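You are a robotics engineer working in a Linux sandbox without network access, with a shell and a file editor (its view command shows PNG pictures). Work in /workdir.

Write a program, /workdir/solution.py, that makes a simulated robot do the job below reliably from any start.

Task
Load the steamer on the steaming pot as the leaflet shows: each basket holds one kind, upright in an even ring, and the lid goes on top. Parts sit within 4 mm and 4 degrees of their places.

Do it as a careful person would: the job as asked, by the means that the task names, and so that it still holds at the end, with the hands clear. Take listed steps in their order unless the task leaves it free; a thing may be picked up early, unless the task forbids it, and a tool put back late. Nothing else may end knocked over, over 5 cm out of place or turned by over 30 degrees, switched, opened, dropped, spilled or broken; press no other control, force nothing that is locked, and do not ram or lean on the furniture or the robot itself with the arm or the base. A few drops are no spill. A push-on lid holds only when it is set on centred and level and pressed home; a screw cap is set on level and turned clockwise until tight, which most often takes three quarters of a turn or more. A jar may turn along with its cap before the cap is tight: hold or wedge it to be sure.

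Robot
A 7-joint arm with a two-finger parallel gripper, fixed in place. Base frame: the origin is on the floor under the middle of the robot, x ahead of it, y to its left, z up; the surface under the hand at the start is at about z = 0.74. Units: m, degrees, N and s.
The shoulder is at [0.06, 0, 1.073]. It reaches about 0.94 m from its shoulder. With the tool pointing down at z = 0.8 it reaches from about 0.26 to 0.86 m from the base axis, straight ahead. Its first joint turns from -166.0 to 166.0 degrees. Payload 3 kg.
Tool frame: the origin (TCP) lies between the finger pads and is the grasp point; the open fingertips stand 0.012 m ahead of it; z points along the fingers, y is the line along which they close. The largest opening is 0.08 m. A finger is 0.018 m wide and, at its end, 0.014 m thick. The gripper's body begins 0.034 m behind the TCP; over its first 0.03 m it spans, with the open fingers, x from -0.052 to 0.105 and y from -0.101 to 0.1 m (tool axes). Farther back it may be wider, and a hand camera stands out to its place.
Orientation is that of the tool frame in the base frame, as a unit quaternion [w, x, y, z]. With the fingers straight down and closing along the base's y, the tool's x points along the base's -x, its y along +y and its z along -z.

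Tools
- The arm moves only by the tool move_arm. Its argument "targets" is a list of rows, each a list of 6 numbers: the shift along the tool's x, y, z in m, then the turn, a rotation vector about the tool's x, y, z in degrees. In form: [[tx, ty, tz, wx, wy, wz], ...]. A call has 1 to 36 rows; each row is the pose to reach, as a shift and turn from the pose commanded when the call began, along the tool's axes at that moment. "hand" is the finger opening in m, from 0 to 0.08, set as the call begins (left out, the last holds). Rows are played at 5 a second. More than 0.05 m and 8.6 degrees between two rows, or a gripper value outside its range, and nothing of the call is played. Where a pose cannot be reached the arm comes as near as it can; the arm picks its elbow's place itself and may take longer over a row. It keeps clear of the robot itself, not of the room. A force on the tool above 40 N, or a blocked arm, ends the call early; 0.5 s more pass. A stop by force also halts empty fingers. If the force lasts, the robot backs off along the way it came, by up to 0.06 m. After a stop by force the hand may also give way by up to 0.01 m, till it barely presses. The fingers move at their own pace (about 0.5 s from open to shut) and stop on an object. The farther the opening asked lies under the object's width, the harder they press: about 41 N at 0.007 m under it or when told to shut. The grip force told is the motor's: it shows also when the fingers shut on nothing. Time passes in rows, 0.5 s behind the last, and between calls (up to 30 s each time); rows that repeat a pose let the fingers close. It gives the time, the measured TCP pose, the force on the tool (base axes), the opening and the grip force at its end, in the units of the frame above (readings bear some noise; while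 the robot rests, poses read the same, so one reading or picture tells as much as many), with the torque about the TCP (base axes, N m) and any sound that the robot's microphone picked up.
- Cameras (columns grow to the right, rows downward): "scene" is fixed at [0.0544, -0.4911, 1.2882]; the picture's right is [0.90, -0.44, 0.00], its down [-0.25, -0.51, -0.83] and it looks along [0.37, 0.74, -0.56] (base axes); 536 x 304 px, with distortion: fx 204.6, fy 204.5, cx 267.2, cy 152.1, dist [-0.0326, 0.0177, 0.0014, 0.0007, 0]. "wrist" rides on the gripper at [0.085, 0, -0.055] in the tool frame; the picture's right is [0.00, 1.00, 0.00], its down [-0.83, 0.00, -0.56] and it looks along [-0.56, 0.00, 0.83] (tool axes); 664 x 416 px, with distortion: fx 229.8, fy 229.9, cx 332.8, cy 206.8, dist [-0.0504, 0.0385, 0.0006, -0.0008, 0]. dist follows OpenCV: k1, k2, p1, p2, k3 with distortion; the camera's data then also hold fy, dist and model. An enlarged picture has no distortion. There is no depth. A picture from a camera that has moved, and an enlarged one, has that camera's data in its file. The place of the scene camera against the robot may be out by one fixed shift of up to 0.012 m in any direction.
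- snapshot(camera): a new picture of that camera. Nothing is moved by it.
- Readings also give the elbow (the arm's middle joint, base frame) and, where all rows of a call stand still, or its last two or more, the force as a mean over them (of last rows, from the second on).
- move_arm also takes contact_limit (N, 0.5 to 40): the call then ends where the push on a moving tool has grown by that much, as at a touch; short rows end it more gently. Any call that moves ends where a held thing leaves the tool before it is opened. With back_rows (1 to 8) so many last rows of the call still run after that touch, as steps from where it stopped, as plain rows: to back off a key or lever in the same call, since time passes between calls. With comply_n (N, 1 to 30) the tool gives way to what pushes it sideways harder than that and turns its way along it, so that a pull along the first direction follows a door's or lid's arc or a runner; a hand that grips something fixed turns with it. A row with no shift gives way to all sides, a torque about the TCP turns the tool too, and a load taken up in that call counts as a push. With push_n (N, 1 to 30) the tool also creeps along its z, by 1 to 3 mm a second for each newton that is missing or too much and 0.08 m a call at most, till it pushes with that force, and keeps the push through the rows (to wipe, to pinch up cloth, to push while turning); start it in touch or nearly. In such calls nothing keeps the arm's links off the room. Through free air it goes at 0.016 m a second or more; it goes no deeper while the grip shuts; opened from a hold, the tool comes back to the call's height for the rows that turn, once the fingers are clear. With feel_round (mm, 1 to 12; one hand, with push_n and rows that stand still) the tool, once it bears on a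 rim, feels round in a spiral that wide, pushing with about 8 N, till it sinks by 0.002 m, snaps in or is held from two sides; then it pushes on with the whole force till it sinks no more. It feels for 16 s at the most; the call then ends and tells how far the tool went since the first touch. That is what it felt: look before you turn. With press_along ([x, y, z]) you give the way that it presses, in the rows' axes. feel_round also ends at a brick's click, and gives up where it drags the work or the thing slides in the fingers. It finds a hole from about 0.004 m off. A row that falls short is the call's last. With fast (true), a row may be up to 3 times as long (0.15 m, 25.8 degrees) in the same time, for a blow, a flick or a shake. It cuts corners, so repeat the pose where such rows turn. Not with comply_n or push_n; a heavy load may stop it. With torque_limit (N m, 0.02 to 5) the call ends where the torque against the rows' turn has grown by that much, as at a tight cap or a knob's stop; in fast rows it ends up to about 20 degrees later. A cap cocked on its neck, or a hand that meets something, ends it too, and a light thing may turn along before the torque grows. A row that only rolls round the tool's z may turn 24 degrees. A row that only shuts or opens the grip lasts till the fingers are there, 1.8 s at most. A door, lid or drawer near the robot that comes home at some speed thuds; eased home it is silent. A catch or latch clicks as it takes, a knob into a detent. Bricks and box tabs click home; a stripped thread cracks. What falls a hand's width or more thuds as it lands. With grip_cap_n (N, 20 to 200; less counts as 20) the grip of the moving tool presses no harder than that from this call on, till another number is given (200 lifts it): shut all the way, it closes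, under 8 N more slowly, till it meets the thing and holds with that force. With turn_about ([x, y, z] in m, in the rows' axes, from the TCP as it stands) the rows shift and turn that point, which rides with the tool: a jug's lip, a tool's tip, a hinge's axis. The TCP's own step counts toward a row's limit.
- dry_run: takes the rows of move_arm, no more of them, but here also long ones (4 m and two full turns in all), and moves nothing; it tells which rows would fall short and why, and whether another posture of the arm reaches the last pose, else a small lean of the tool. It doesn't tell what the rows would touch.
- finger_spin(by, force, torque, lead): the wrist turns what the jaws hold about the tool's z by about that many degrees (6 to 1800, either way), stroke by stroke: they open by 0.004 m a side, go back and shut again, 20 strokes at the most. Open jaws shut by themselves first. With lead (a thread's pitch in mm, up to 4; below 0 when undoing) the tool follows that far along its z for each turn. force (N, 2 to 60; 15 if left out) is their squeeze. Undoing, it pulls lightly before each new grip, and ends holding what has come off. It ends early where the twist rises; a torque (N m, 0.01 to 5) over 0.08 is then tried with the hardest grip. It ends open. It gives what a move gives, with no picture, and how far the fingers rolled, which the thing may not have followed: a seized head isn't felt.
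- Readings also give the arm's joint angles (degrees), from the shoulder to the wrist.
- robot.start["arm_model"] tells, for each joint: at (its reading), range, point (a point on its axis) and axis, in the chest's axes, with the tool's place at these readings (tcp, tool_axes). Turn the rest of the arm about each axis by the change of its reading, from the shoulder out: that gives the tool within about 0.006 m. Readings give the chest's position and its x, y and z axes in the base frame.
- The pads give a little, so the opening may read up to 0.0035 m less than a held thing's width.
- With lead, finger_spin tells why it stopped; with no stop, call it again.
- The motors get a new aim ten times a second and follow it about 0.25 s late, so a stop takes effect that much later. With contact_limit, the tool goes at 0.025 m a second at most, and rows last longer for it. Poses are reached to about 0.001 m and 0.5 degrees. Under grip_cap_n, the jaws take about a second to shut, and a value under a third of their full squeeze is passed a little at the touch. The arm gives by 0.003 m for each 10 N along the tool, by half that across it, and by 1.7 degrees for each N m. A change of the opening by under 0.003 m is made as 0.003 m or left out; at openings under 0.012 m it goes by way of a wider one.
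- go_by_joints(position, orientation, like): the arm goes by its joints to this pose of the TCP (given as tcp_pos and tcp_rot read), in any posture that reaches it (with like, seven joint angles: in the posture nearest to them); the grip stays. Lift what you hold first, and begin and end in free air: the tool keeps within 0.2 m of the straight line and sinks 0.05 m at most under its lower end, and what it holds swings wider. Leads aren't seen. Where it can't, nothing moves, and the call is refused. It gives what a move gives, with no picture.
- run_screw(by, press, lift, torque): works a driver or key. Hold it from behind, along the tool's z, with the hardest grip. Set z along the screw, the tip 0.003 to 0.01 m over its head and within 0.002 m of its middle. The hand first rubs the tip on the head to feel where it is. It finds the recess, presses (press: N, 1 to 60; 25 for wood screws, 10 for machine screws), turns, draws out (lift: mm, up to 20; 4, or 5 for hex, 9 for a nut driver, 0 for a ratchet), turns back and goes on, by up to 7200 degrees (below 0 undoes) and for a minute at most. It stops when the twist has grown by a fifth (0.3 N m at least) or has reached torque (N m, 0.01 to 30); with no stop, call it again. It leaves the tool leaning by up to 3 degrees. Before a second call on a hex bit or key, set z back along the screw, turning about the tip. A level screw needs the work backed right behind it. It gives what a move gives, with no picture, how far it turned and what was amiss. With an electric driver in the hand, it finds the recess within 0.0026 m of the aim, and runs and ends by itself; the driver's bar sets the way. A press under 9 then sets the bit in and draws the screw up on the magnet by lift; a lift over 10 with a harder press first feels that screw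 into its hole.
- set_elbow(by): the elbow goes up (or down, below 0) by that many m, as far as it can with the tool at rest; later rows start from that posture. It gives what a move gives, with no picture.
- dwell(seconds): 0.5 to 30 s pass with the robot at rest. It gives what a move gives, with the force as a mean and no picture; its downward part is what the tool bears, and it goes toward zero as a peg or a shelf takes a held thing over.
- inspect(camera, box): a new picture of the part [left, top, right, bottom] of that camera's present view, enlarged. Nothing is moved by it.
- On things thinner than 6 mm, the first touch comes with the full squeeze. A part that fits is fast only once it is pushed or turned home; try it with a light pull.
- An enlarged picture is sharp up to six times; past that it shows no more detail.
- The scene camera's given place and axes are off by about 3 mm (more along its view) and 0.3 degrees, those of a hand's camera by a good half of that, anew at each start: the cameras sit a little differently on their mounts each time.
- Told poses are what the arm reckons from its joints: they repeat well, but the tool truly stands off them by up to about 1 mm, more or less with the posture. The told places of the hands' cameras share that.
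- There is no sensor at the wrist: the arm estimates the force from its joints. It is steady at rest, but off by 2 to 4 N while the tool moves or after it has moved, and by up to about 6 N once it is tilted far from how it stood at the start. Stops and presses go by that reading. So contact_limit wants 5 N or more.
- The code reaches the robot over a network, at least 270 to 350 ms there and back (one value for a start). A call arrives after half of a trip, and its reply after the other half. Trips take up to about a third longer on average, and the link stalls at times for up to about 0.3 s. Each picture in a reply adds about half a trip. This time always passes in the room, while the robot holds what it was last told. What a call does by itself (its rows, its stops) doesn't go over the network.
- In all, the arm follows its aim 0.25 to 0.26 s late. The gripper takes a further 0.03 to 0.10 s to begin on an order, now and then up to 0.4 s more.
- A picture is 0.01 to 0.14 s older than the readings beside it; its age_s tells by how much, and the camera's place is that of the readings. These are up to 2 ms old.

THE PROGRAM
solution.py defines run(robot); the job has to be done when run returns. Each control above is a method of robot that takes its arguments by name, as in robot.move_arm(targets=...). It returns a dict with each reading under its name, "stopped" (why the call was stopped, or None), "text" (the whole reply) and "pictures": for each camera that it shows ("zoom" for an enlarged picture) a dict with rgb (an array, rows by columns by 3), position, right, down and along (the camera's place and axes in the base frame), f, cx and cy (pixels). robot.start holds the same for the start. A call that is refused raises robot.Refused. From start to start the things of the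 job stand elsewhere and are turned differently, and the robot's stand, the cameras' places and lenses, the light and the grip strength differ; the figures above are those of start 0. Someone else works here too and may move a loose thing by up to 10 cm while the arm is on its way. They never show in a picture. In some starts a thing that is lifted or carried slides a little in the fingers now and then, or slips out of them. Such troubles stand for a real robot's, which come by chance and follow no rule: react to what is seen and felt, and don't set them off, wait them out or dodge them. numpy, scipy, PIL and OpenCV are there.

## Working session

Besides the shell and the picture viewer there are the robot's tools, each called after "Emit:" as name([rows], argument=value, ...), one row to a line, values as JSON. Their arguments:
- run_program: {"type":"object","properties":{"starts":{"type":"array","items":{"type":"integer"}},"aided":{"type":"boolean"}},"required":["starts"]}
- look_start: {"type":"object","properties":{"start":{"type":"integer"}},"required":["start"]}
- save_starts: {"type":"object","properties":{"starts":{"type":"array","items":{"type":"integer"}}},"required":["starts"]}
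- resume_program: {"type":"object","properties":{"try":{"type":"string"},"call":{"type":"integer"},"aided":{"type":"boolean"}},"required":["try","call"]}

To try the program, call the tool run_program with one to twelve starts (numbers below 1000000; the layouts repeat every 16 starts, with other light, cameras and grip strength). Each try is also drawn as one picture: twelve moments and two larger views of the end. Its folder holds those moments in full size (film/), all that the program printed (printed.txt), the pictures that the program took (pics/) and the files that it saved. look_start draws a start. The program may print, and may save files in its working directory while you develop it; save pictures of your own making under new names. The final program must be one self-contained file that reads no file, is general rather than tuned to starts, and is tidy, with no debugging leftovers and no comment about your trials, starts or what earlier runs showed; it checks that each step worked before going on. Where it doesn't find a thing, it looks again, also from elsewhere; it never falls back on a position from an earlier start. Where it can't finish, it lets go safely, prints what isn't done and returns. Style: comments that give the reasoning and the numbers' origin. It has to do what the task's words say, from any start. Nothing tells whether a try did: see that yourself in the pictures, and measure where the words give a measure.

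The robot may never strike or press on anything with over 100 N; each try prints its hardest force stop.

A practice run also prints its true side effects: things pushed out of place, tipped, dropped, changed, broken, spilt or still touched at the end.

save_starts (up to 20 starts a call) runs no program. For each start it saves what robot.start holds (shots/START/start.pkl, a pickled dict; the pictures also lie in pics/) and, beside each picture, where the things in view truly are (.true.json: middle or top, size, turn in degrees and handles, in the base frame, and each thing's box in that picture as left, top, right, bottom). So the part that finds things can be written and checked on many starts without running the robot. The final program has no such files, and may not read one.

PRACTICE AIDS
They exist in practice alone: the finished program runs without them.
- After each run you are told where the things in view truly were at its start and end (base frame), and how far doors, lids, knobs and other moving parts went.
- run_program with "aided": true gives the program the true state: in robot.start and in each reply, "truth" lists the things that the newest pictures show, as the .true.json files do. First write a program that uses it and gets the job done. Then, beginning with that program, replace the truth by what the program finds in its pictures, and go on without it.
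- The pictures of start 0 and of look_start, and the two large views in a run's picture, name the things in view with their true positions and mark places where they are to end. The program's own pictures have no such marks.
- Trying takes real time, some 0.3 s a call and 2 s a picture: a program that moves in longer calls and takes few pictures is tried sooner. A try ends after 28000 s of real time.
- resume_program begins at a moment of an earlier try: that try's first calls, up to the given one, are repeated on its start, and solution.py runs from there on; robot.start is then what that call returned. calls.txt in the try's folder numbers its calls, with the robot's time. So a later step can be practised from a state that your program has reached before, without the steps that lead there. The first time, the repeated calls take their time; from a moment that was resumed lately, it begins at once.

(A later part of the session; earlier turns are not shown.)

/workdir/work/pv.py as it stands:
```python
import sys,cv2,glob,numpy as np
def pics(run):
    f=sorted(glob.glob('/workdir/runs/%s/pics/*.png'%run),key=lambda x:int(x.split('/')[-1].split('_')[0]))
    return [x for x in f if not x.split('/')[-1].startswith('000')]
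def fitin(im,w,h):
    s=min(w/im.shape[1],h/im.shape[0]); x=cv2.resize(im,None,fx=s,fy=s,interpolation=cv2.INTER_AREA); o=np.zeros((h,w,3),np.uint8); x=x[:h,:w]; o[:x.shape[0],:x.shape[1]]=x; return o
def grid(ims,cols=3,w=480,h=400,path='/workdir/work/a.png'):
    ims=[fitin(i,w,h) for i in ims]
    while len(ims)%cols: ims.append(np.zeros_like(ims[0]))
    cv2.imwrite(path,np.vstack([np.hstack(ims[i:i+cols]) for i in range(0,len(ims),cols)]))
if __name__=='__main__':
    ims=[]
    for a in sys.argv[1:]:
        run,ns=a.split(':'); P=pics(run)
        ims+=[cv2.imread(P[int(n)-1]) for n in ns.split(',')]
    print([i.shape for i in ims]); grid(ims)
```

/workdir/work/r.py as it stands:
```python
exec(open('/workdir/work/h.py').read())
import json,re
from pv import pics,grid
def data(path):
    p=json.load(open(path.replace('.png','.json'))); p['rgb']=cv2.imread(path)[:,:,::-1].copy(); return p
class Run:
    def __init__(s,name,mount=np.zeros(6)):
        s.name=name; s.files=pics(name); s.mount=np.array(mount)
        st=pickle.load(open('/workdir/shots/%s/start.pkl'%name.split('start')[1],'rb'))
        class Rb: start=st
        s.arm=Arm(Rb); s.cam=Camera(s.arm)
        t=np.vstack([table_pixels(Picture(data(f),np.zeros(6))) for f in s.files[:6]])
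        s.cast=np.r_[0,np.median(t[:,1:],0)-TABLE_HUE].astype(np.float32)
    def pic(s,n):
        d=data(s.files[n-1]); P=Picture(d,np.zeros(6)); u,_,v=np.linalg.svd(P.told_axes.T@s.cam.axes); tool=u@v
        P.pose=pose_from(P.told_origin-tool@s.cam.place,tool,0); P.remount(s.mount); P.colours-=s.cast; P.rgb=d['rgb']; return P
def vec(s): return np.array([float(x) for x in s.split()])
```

View /workdir/runs/023_start10/film.png

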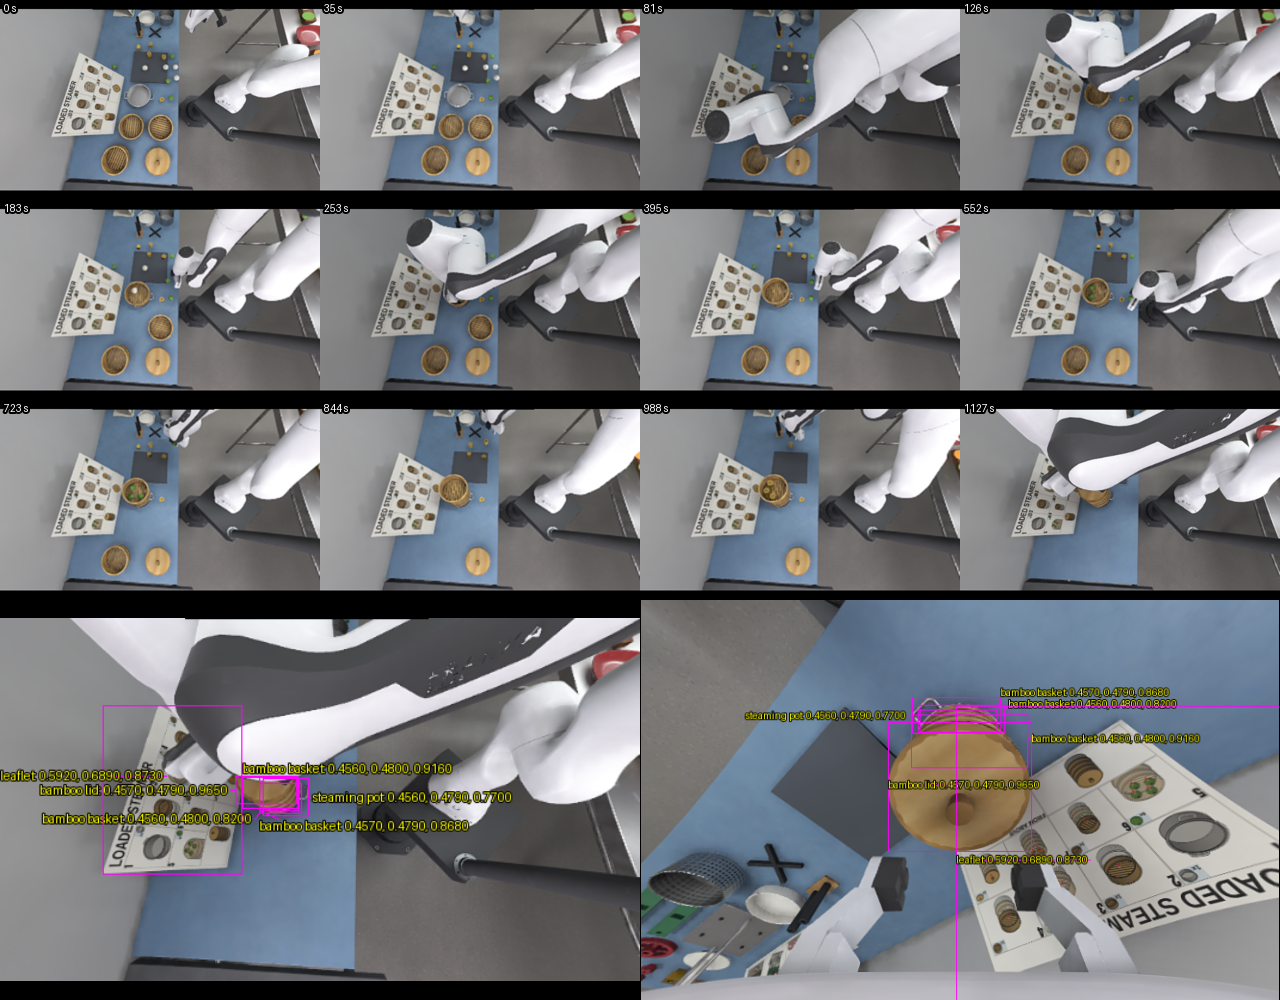

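```bash
cd /workdir && python3 work/odd.py 023_start10 470 745 | cut -c1-220; echo; python3 work/odd.py 023_start8 560 660| cut -c1-220;  echo; python3 work/odd.py 023_start8 960 1270| cut -c1-220
```

```text
 484.0 c255 p86 took [766.8 467.1 759.4 81.2 -28.5 -3.9] open 76 gap 33.4 F 2.8 Fs [2.6, 2.5] mid [-4.3 -0. 10.6]
 493.7 c260 p86 let go [660.1 337.4 774.6 59.7 -20. 0. ] green [662.7 342.1 752.7] tilt 9.0 | err [1.5 0.5 3. ] tt 0
 500.7 c265 p88 measure green [663.2 342.2 749.1] tilt 0.0 ag 1.00 | err [0.2 -0.8 -0.4] tt 0
 514.2 c273 p90 took [663.2 342.2 766.6 -28.5 0. 0. ] open 52 gap 33.5 F 3.2 Fs [3.2, 3.6] mid [0.3 -0. 4.9]
 519.3 c276 p92 held: mid [0.3 0. 5.4] axis [-0.3 -0.1 -57.3] green [456.8 520.3 917.1] tilt 0.4 ag 0.92 F 3.5 | err [-0.2 -0.6 -1.4] tt 0
 528.2 c280 p92 let go [456.4 520.5 870.3 90.5 0. 0. ] green [455.6 520.3 851.9] tilt 0.4 | err [-0.4 -0.6 -0.6] tt 0
 535.6 c284 p94 measure basket [457. 478.8 838.8] tilt 0.0 ag 0.97 | err [-0. -0.2 -1.2] tt 0
 542.8 c288 p96 RING [-0.4 0.5 -1. ] t0 [-0.9 0. 0.5] t0
 552.0 c292 p98 measure green [300.6 317. 739.3] tilt 0.1 ag 1.00 | err [-0.4 -1. -0.2] tt 0
 564.9 c300 p100 took [300.6 317. 756.8 13.9 0. 0. ] open 52 gap 33.2 F 3.2 Fs [2.6, 2.6] mid [0.5 -0. 4.1]
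 568.2 c303 p102 held: mid [0.6 -0. 4.7] axis [-0.2 0.1 -57.3] green [416.1 478.1 916. ] tilt 0.5 ag 0.97 F 2.4 | err [0.2 -0.8 -1.5] tt 0
 577.1 c307 p102 let go [416.5 478.5 869.6 0.5 0. 0. ] green [415.8 478.9 852.2] tilt 0.3 | err [-0.1 -0.2 -0.3] tt 0
 584.6 c311 p104 measure basket [457.1 479.1 839.2] tilt 0.0 ag 0.98 | err [0.1 0.1 -0.8] tt 0
 584.6 c311 p104 RING [-0.2 0.5 -0.2] t0 [-1. 0.2 -0.9] t0 [-0.3 0.9 -0.7] t0
 595.5 c316 p106 fit_lying ag 0.11 green [548. 68. 740.] tilt 0.0
 595.5 c316 p106 SETBACK the green dumpling is not where it was ag 0.11
 611.4 c321 p108 measure basket [241.4 843.2 739.1] tilt 0.0 ag 0.98 | err [0.4 0.2 -0.9] tt 0
 611.4 c321 p108 SETBACK no green dumpling is to be had ag 0.98
 665.1 c353 p122 SURVEY h 739.5 mount [-1. 0.9 -0.4 1.2 -0.4 1.8] pot [456.1 479. 739.5] tilt 0.0 | err [0.1 0. -0.5] tt 0
 l(64,660)0.89 b(240,832)0.56 g(588,20)0.68 y(784,220)0.99 y(672,204)0.81 y(576,136)0.77 y(740,132)0.57 y(332,376)0.53 41537
 686.8 c359 p124 measure basket [457. 479.3 838.7] tilt 0.0 ag 0.90 | err [-0. 0.3 -1.3] tt 0
 695.6 c364 p126 RING [-1.1 -0.2 -0.1] t0 [-0.2 0. 0.7] t0 [-0.3 0.6 -0.3] t0
 709.0 c370 p128 measure green [586.3 18.8 739. ] tilt 0.1 ag 1.00 | err [-0.7 -0.2 -1.5] tt 0
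 722.5 c378 p130 took [586.3 18.8 756.5 97. 0. 0. ] open 52 gap 34.4 F 1.8 Fs [0.2, 2.0, 1.9] mid [-0. -0. 4.5]
 727.9 c381 p132 held: mid [-0. 0. 4.6] axis [-0.5 -0.2 -57.3] green [456.3 438.9 915.4] tilt 0.5 ag 0.91 F 2.2 | err [0.3 -0. -1.1] tt 0
 736.7 c385 p132 let go [457.3 438.2 869.5 90.5 0. 0. ] green [457.5 438.2 851.8] tilt 0.5 | err [0.5 -0.7 -0.7] tt 0
 744.5 c389 p134 measure basket [456.8 478.9 838.9] tilt 0.0 ag 0.97 | err [-0.2 -0.1 -1.1] tt 0
 744.5 c389 p134 RING [-0.1 0.6 0.6] t0 [-0.2 0.3 -0.4] t0 [-0.4 0.5 -0.6] t0 [-1.2 -0.2 -0.7] t0

 561.6 c297 p103 measure basket [463.5 -426.7 839.2] tilt 0.0 ag 0.98 | err [0.5 0.3 -0.8] tt 0
 561.6 c297 p103 RING [0.6 -0. -0.5] t0
 575.8 c302 p105 measure green [412.5 -780.6 739.1] tilt 0.1 ag 0.85 | err [0.6 1.4 -1.4] tt 0
 607.4 c308 p107 stopped stopped in row 1: the held thing left the tool; the commande F 10.6 gap 0.0286
 617.5 c314 p107 took [410.3 -776.7 758.3 -47.1 -23.9 -0.8] open 46 gap 33.0 F 1.9 Fs [1.7, 1.2, 2.0, 1.3, 10.6, 1.1, 2.4, 2.1] mid [-1.2 -0. 7.7]
 627.0 c319 p107 let go [349.4 -634.1 773.2 -35.3 -15. 0. ] green [350.7 -634.6 753.4] tilt 9.1 | err [2.5 0. 3.7] tt 0
 632.5 c323 p109 measure green [350.9 -635.4 749.2] tilt 0.1 ag 1.00 | err [0.9 0.6 -0.3] tt 0
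 645.4 c331 p111 took [350.9 -635.4 766.7 58. 0. 0. ] open 52 gap 34.3 F 2.0 Fs [2.4, 2.2] mid [0. -0. 4.3]
 649.3 c334 p113 held: mid [-0. 0. 4.8] axis [-0.7 -0. -57.3] green [504.3 -425. 916.1] tilt 0.5 ag 0.94 F 1.8 | err [0.4 -0.1 -0.4] tt 0
 658.0 c338 p113 let go [504.5 -425.3 870.2 2. 0. 0. ] green [504.1 -425.6 852.2] tilt 0.9 | err [1.3 0.5 -0.3] tt 0

 967.3 c512 p173 measure yellow [136.5 -726.3 739.6] tilt 0.0 ag 0.92 | err [0.5 0.7 0.1] tt 0
 974.5 c518 p175 stopped stopped in row 1: the held thing left the tool; the commande F 4.6 gap 0.0262
 981.6 c522 p176 SETBACK the yellow dumpling slipped out of the fingers ag 1.00
1029.4 c552 p189 SURVEY h 739.4 mount [-2.5 1.1 1.7 -2.9 0.6 -1.8] pot [463.3 -426.4 739.4] tilt 0.0 | err [0.3 0.6 -0.6] tt 0
 l(664,-80)0.88 y(136,-720)0.56 y(384,-240)0.50 y(32,-628)0.48 54116
1050.1 c558 p191 measure basket [463.8 -425.7 886.5] tilt 0.0 ag 0.82 | err [0.8 0.3 -1.5] tt 0
1050.1 c558 p191 fit_lying ag 0.54 yellow [459.7 -466.5 899.8] tilt 0.1
1050.1 c558 p191 RING [1. 0.2 1.7] t0 [0.5 -0.1 1.3] t0
1059.6 c562 p193 measure yellow [137. -726.2 739.5] tilt 0.0 ag 0.96 | err [1. 0.8 -0. ] tt 0
1075.7 c573 p195 took [137. -726.2 756.5 -145.1 0. 0. ] open 45 gap 27.5 F 2.4 Fs [4.6, 4.2, 6.9, 0.7, 9.6, 1.7] mid [1.1 0. 3.6]
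1075.7 c574 p195 stopped stopped in row 4: the held thing left the tool; the commande F 0.0 gap 0.0269
1083.6 c579 p198 SETBACK the yellow dumpling does not show in the hand ag 0.00
1092.4 c583 p199 SETBACK the yellow dumpling slipped out of the fingers ag 0.00
1137.2 c611 p211 SURVEY h 739.4 mount [-2.5 1.1 1.7 -2.9 0.6 -1.8] pot [463.3 -426.4 739.4] tilt 0.0 | err [0.3 0.6 -0.6] tt 0
 l(664,-80)0.87 y(168,-756)0.98 y(384,-244)0.51 y(36,-628)0.44 30857
1155.5 c616 p213 measure basket [463.6 -425.8 886.7] tilt 0.0 ag 0.97 | err [0.6 0.2 -1.3] tt 0
1155.5 c616 p213 RING [1. 0.3 1.6] t0 [0.7 0.1 1.2] t0
1166.3 c620 p215 measure yellow [150.7 -747. 753.7] tilt 89.6 ag 0.93 | err [1. 0.4 -1.2] tt 90
1181.3 c628 p217 took [159.3 -756.7 758.8 -48.4 0. 0. ] open 45 gap 27.5 F 2.8 Fs [2.0, 2.2] mid [-0.7 -0. 5.5]
1191.0 c633 p217 let go [183.9 -647.3 772. -79.2 0. 0. ] yellow [181.4 -634.6 767. ] tilt 89.5 | err [0.3 0.1 2.1] tt 90
1196.2 c637 p219 measure yellow [182.1 -634.4 764.1] tilt 90.4 ag 0.97 | err [0.9 0.3 -1. ] tt 90
1219.7 c648 p221 took [184.8 -649.2 768.5 100.2 -25. 0. ] open 45 gap 27.5 F 2.5 Fs [2.3, 1.8] mid [1.4 0. 4.9]
1240.9 c655 p221 let go [195.2 -665. 768.5 -168.1 55. 0. ] yellow [197.9 -664.5 753. ] tilt 10.5 | err [3.6 0.1 3.3] tt 0
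1247.5 c659 p223 measure yellow [197.9 -663.9 749.6] tilt 0.1 ag 0.94 | err [0.9 0.1 0.1] tt 0
1265.0 c671 p225 took [197.9 -663.9 766.6 -77.2 0. 0. ] open 45 gap 26.9 F 1.9 Fs [17.1, 14.7, 0.9, 1.7, 1.5] mid [0.8 -0. 3.4]
```

```bash
cd /workdir && cat work/t17.py; python3 work/t17.py 023_start10,023_start8 0,1,2 2>&1 | tail -20
```

```text
exec(open('/workdir/work/r.py').read())
import sys
from multiprocessing import Pool
def mount(name):
    l=[x for x in open('/workdir/runs/%s/dev.txt'%name) if 'SURVEY' in x][0]; return vec(re.search(r'mount \[([^\]]*)\]',l)[1])*MM
def cases(name):
    n=0; out=[]
    for l in open('/workdir/runs/%s/dev.txt'%name):
        if 'STACKED' in l: n+=1
        m=re.search(r'p(\d+) measure basket \[([^\]]*)\] tilt \S+ turn (\S+)',l)
        if m: last=(int(m[1]),vec(m[2])*MM,float(m[3]))
        if ' RING ' in l: out.append((name,n,*last))
    return out
names=sys.argv[1].split(','); R={k:Run(k,mount(k)) for k in names}
def one(c):
    name,n,p,foot,turn=c; kind,count=LAYERS[n-1]
    pics=[R[name].pic(p-1),R[name].pic(p)]
    sc=Scene(); b=Thing(BASKET,foot,UP,turn); sc.stack=[b]; sc.slate=Slab(np.zeros(3),0,np.ones(3)*.01)
    P=b.at(BASKET_FLOOR)+RING_RADIUS*heading(b.turn+(np.arange(count)+.5)*360/count)
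    t0=time.time(); sc.loaded=dumplings_in(b,kind,pics); fits=[]
    for g in sc.loaded:
        f,a=find_dumpling(sc.singled_out(pics,g),g,sc.ground_under); d=apart(f.foot,g.foot)*1e3
        if a>.4: g.foot,g.axis=f.foot,f.axis
        fits.append((f,a,d))
    return '%s p%d %s %.1fs '%(name[-2:],p,kind.name[0],time.time()-t0)+' '.join('%s t%.0f a%.2f d%.0f'%(np.round((t.foot-min(P,key=lambda p:apart(p,t.foot)))*1e3,1),t.tilt,a,d) for t,a,d in fits)
if __name__=='__main__':
    C=[c for k in names for c in cases(k) if str(c[1]) in sys.argv[2]]
    with Pool(2) as pool:
        for r in pool.map(one,C): print(r)
10 p44 w 1.1s [-0.1  0.5  0.7] t0 a0.81 d3 [-0.1  0.6  0.8] t0 a0.68 d3
10 p52 w 1.7s [-0.3  0.2  1.4] t0 a0.99 d1 [-0.3 -0.1  1.2] t0 a0.96 d4 [-0.5  0.1  1.4] t0 a0.88 d3
10 p60 w 2.9s [0.2 0.2 1.2] t0 a0.96 d1 [-0.4  0.9  0.9] t0 a0.92 d2 [-0.   0.4  0.8] t0 a0.83 d4 [0.1 0.6 0.9] t0 a0.75 d2
10 p70 g 0.0s 
10 p82 g 1.2s [ 0.1  0.7 -1. ] t0 a0.86 d2
10 p94 g 1.1s [-0.4  0.5 -0.9] t0 a0.88 d1 [-0.2 -1.4  0.5] t9 a0.93 d1
10 p104 g 1.2s [-0.2  0.6 -0.2] t0 a0.93 d1 [-0.9  0.2 -0.9] t0 a0.81 d3 [-0.2  0.9 -0.6] t0 a0.79 d1
10 p124 g 1.4s [-1.2 -0.2 -0.1] t0 a0.90 d2 [0.  0.3 0.7] t0 a0.96 d1 [-0.4  0.5 -0.3] t0 a0.83 d1
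10 p134 g 1.6s [-0.1  0.7  0.6] t0 a0.89 d1 [-0.2  0.3 -0.4] t0 a0.96 d2 [-0.4  0.5 -0.6] t0 a0.72 d1 [-1.1 -0.1 -0.7] t0 a0.72 d3
t8 p32 w 0.0s 
t8 p40 w 0.4s [0.7 0.3 1.1] t0 a0.74 d2
t8 p48 w 0.8s [1.1 0.7 1.1] t0 a1.00 d1 [0.7 0.4 0.9] t0 a0.96 d3
t8 p56 w 1.4s [ 0.4 -0.   1.3] t0 a0.97 d3 [-1.7 -1.8  3.5] t18 a0.82 d4 [0.8 0.5 1.1] t0 a0.69 d2
t8 p66 w 2.3s [1.2 0.8 1.2] t0 a0.97 d2 [1.  0.2 1.3] t0 a0.97 d1 [0.7 0.4 1.1] t0 a0.96 d4 [0.9 0.3 1.1] t0 a0.90 d3
t8 p76 g 0.0s 
t8 p84 g 0.5s [ 0.5  0.4 -0.2] t0 a0.72 d2
t8 p103 g 0.4s [ 0.5  0.1 -0.4] t0 a0.76 d2
t8 p115 g 1.5s [0.5 2.9 1.6] t14 a0.85 d1 [-1.1  0.5 -0.6] t3 a0.64 d2
t8 p125 g 1.3s [ 0.2 -0.7  0.2] t0 a0.92 d0 [ 0.7  0.3 -0.9] t0 a0.75 d2 [-4.1 -0.1  2.3] t17 a0.62 d3
t8 p135 g 1.9s [-0.3 -0.1  0.1] t0 a0.85 d2 [0.3 3.2 1.9] t15 a0.92 d1 [ 0.4 -0.9 -0.4] t0 a0.83 d2 [-1.4  1.   0.1] t6 a0.67 d2
```

```bash
cd /workdir && sed -n '513,524p;565,582p' runs/023_start8/calls.txt | cut -c1-260; python3 work/odd.py 023_start8 470 505; python3 work/pv.py 023_start8:174,175,176,194,195,196,197,198
```

```text
513 969.5 s move_arm
514 970.5 s move_arm
515 970.9 s inspect
516 974.5 s move_arm
517 974.8 s inspect
518 976.7 s move_arm
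519 978.1 s dwell
520 979.9 s move_arm
521 980.2 s inspect
522 981.6 s move_arm
523 982.9 s move_arm
524 986.1 s move_arm
565 1063.3 s inspect
566 1067.0 s move_arm
567 1067.3 s inspect
568 1068.8 s move_arm
569 1070.1 s dwell
570 1071.3 s move_arm
571 1072.5 s move_arm
572 1073.9 s dwell
573 1075.7 s move_arm
574 1077.4 s move_arm
575 1082.6 s move_arm
576 1083.6 s move_arm
577 1084.0 s inspect
578 1084.5 s inspect
579 1085.2 s inspect
580 1086.6 s move_arm
581 1090.6 s move_arm
582 1091.0 s inspect
 494.9 c262 p88 stopped stopped in row 1: the held thing left the tool; the commande F 0.0 gap 0.0333
 499.8 c265 p89 SETBACK the green dumpling slipped out of the fingers ag 0.98
[(415, 664, 3), (415, 664, 3), (415, 664, 3), (415, 664, 3), (415, 664, 3), (415, 664, 3), (415, 664, 3), (415, 664, 3)]
```

View /workdir/work/a.png

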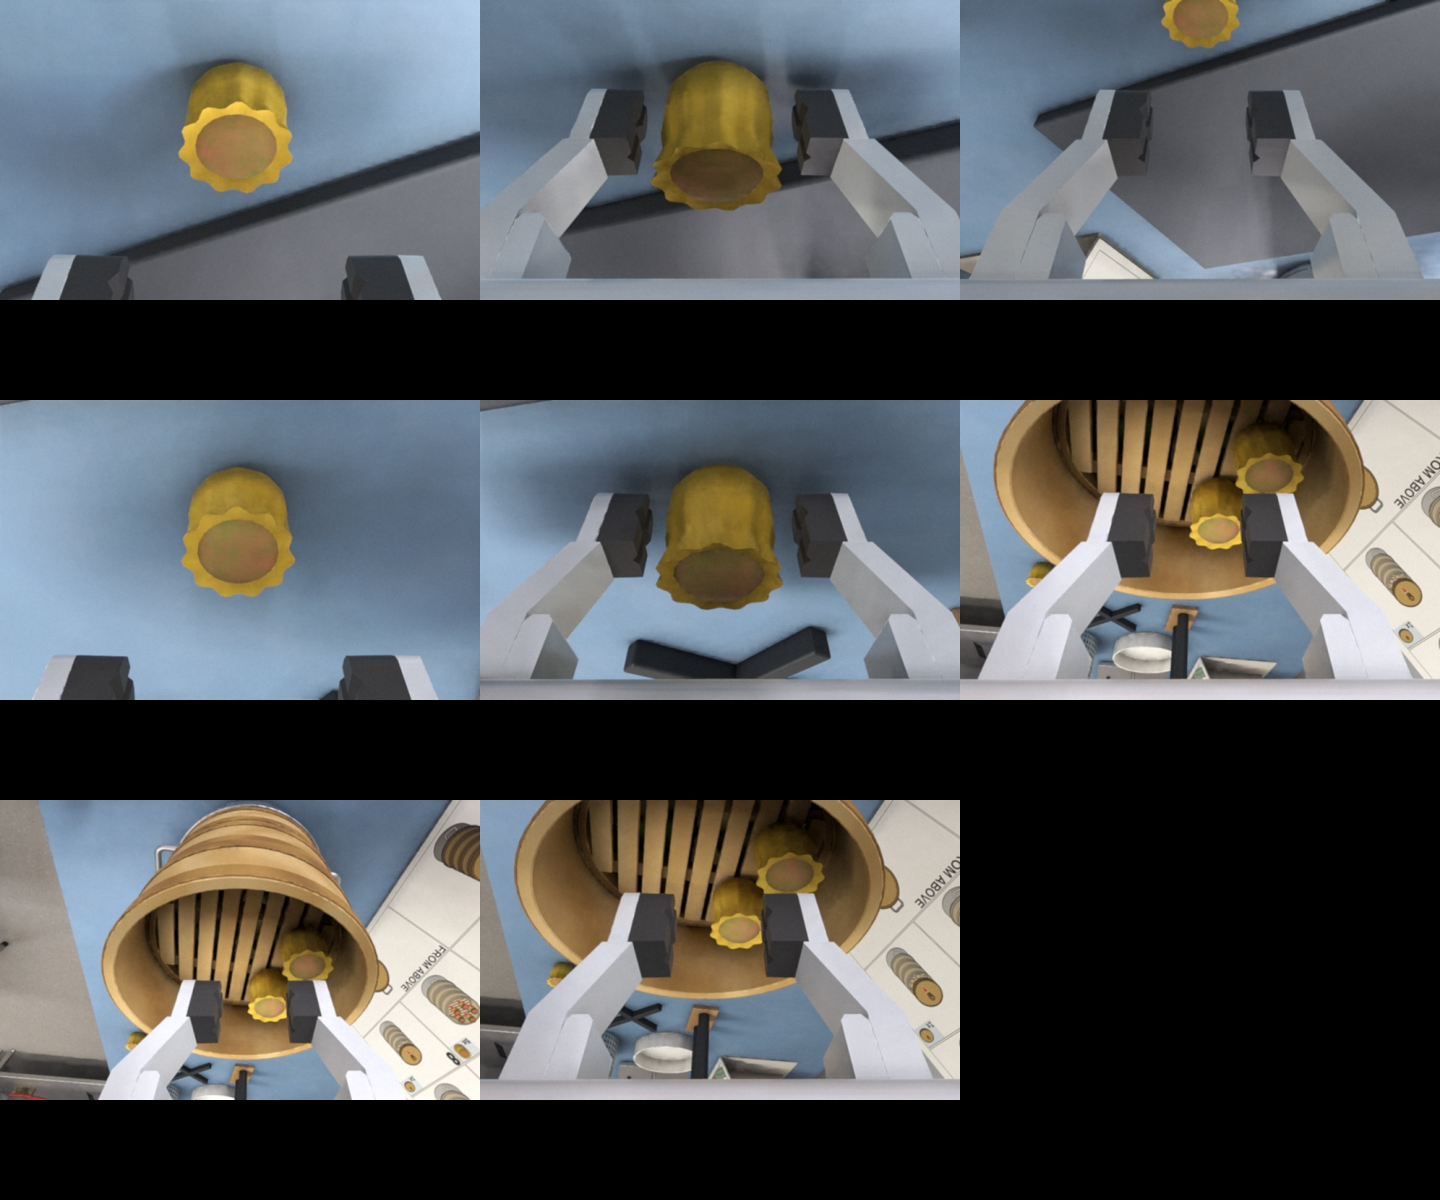

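```bash
cd /workdir && cp -r src work/src_023 && awk 'length>100 {print FILENAME":"FNR": "length": "$0}' src/*.py; python3 -m pyflakes --version 2>&1 | head -1; python3 - <<'EOF'
import re,ast,collections
s=''.join(open(f'/workdir/src/{f}').read() for f in ('p1_head.py','p2_arm.py','p3_see.py','p4_scene.py','p5_job.py'))
t=ast.parse(s)
names=collections.Counter(re.findall(r'[A-Za-z_]\w*',s))
for n in ast.walk(t):
    if isinstance(n,(ast.FunctionDef,ast.ClassDef)) and names[n.name]<2: print('unused',n.name)
    if isinstance(n,ast.Name) and isinstance(n.ctx,ast.Store) and names[n.id]<2: print('unused',n.id)
    if isinstance(n,ast.Attribute) and isinstance(n.ctx,ast.Store) and names[n.attr]<2: print('unused',n.attr)
    if isinstance(n,ast.FunctionDef):
        st={x.id for x in ast.walk(n) if isinstance(x,ast.Name) and isinstance(x.ctx,ast.Store)}|{a.arg for a in n.args.args}
        ld={x.id for x in ast.walk(n) if isinstance(x,ast.Name) and isinstance(x.ctx,ast.Load)}
        if st-ld-{'_','self'}: print(n.name,st-ld-{'_','self'})
EOF
```

```text
src/p1_head.py:178: 103:         return replace(self, axis=axis, foot=self.middle + change[:3] - 0.45 * self.kind.height * axis)
src/p2_arm.py:26: 105:     sides = [np.linspace(low, high, int(np.ceil((high - low) / spacing)) + 1) for low, high in (x, y, z)]
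src/p2_arm.py:28: 101:     return points[((points == points.min(axis=0)) | (points == points.max(axis=0))).any(axis=1)] * MM
src/p2_arm.py:36: 105:     fingers = [(piece + [0, opening / 2, 0]) * [1, side, 1] for piece in (tip, root) for side in (-1, 1)]
src/p2_arm.py:70: 101:         """Keep a reading.  Each move is reckoned from the measured pose, so errors do not add up."""
src/p2_arm.py:161: 101:         """The middles of balls that fill the forearm at that pose, or None if it is out of reach."""
src/p2_arm.py:187: 101:     wrist = pose[:3] - WRIST_BACK * finger - WRIST_SIDE * unit(outward - (outward @ finger) * finger)
src/p3_see.py:135: 103:             points = thing.foot + piece[:, 1, None, None] * thing.axis + piece[:, 0, None, None] * ring
src/p3_see.py:213: 107:             strength = [edge_strength(kind.colour, picture.sample(middles[:, None] + share * out), outside)
src/p3_see.py:328: 102:         return sum((np.abs(shade @ np.exp(where @ waves)) + np.abs(shade @ np.exp(2 * where @ waves)))
src/p3_see.py:364: 105:     edge_sets = [Rim(picture, find_round([picture], pot, leeway(15, 15, 4), 0.2)[0], POT.rims[0], 3 * MM)
src/p4_scene.py:75: 102:     """The slate and the floor have a white bun's hue, but only the bun is brighter than the table."""
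src/p4_scene.py:87: 107:             basket.at(BASKET_FLOOR + 0.02) + NEARBY)), disc(kind.radius)) for picture in pictures], axis=0)
src/p4_scene.py:125: 108:             (points - self.foot) @ np.array([heading(self.facing - 90), heading(self.facing), UP]).T, -1, 0)
src/p4_scene.py:132: 109:         return np.array([self.foot + side * (LEAFLET_WIDTH / 2 + margin) * heading(self.facing - 90) + corner
src/p4_scene.py:134: 109:                          for corner in (-margin * heading(self.facing), top + margin * UP, top * [1, 1, 0])])
src/p4_scene.py:203: 102:         score = cv2.erode(self.table, np.ones((5, 5))) * (MAP_REACH < 0.88 + radius) * total / weights
src/p4_scene.py:208: 103:         return [Thing(kind, foot + SLATE_THICKNESS * UP * (slate.distance(foot) <= 0), UP, score=score)
src/p4_scene.py:209: 104:                 for foot, score in self.spots(0.02, partial(likeness_on_table, kind), kind.radius, 0.2)]
src/p4_scene.py:216: 104:                           for picture in sorted(self.pictures, key=lambda p: apart(p.origin, foot))[:5])
src/p4_scene.py:237: 113:             return pot.foot + trials[:, 1:2] * heading(trials[:, 0]) + trials[:, 2:] * heading(trials[:, 0] - 90)
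src/p4_scene.py:252: 108:             np.uint8(TABLE.likeness(picture.colours) > 0.3), np.ones((3, 3)))) for picture in self.pictures]
src/p4_scene.py:258: 103:                     filled[filled] = ~(look_up(mask, picture.project(MAP[filled] + height * UP)) > 0.5)
src/p4_scene.py:295: 101:                   and np.linalg.norm(thing.middle - middle) < spread + 1.2 * thing.kind.radius + FAR]
src/p4_scene.py:323: 106:                 and (hull.mean(axis=0) - piece.middle)[:2] @ (picture.origin - piece.middle)[:2] > 0)], 2)
src/p4_scene.py:329: 105:         known = [thing.hull(6 * MM) for thing in [self.leaflet, self.handles(), *self.stack, *self.loose]
src/p4_scene.py:341: 105:             self.loose += [Thing(kind, np.r_[piece.middle[:2], piece.lowest] + NEARBY[cell], UP, score=0)
src/p4_scene.py:347: 105:         outline = replace(thing, foot=thing.middle, axis=sight).circle(0.8 * thing.kind.radius, 0, 10)[0]
src/p4_scene.py:348: 102:         rays = outline[:, None] + unit(eye - outline)[:, None] * np.arange(0.005, 0.1, 0.004)[:, None]
src/p5_job.py:9: 101: CREDIBLE = 0.4              # share of a part's edges that must suit a pose; a true one gets 0.6 to 1
src/p5_job.py:49: 106:         return picture.without([picture.pose[:3] + piece[piece[:, 2] > -45 * MM] @ axes_of(picture.pose).T
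src/p5_job.py:96: 101:         return min(self.scene.room(points, without).min(), 4 * self.scene.above_ground(points).min())
src/p5_job.py:133: 109:         seen = self.camera.zoom(piece).sample(piece.circle(0.4 * piece.kind.radius, piece.kind.waist, 12)[0])
src/p5_job.py:170: 103:         """Pictures from above, with the TCP that far out and the hand turned that far from the arm."""
src/p5_job.py:175: 103:                 SHOULDER * [1, 1, 0] + radius * heading(angle) + SURVEY_HEIGHT * UP, angle + yaw, 22)))
src/p5_job.py:194: 102:         angles = [azimuth(picture.pose) for picture in pictures if len(table_pixels(picture)) > 40000]
src/p5_job.py:281: 101:                  else ((0.25, 20, -6), (0.25, 5, 0), (0.32, 20, -6), (0.3, -10, 0), (0.28, 35, -20)))
src/p5_job.py:351: 102:         sight, so the part is taken to lie as it was gripped unless that does not suit the picture."""
src/p5_job.py:361: 102:             found, agreed = fit_dumpling(pictures, guess, near(guess, leeway(0.1, 0.1, 0.3, axes), 1))
src/p5_job.py:366: 109:             other, better = (fit_dumpling(pictures, centred(pictures, guess, slid), near(guess, slid / 4, 1))
src/p5_job.py:413: 104:         """Lower the held part to a pose of the tool, open and leave.  Gives the part as it was left."""
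src/p5_job.py:501: 104:             best = differential_evolution(drawback, bounds, maxiter=50, popsize=8, seed=0, polish=False)
src/p5_job.py:525: 101:             for yaw, k in itertools.product(yaws_at(spot, azimuth(spot), 30), np.argsort(costs)[:7]):
src/p5_job.py:557: 106:         plan = self.cheapest(options, lambda pose: self.tightness(pose, points, least=0.0, plenty=6 * MM))
src/p5_job.py:564: 103:         self.scene.loaded.append(self.let_go(self.release_pose(place, *plan[0][3:5], 1 * MM), opening))
src/p5_job.py:583: 103:         """The dumplings of a kind on the table, then any that fell into a basket that stands there."""
src/p5_job.py:624: 103:         return places, np.reshape([misplacement(piece, places) for piece in scene.loaded], (-1, count))
src/p5_job.py:665: 106:             axes = Rotation.from_rotvec(np.cross(UP, part.axis)).as_matrix() @ axes_of(make_pose(UP, yaw))
src/p5_job.py:668: 105:             for end in yaws_at(seat.foot, yaw + (seat.turn - part.turn) * basket, 180 if basket else 30):
src/p5_job.py:682: 102:         pose = self.seating_pose(part, self.arm.pose, seat, wrap(seat.turn - part.turn, 180) * basket)
src/p5_job.py:707: 104:             if (apart(part.foot, seat.foot) < slack * MM and abs(part.foot[2] - seat.foot[2]) < 2.5 * MM
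src/p5_job.py:708: 108:                     and part.tilt < 1.5 and (kind is LID or abs(wrap(part.turn - seat.turn, 180)) < slack)):
python3.13: No module named pyflakes
```

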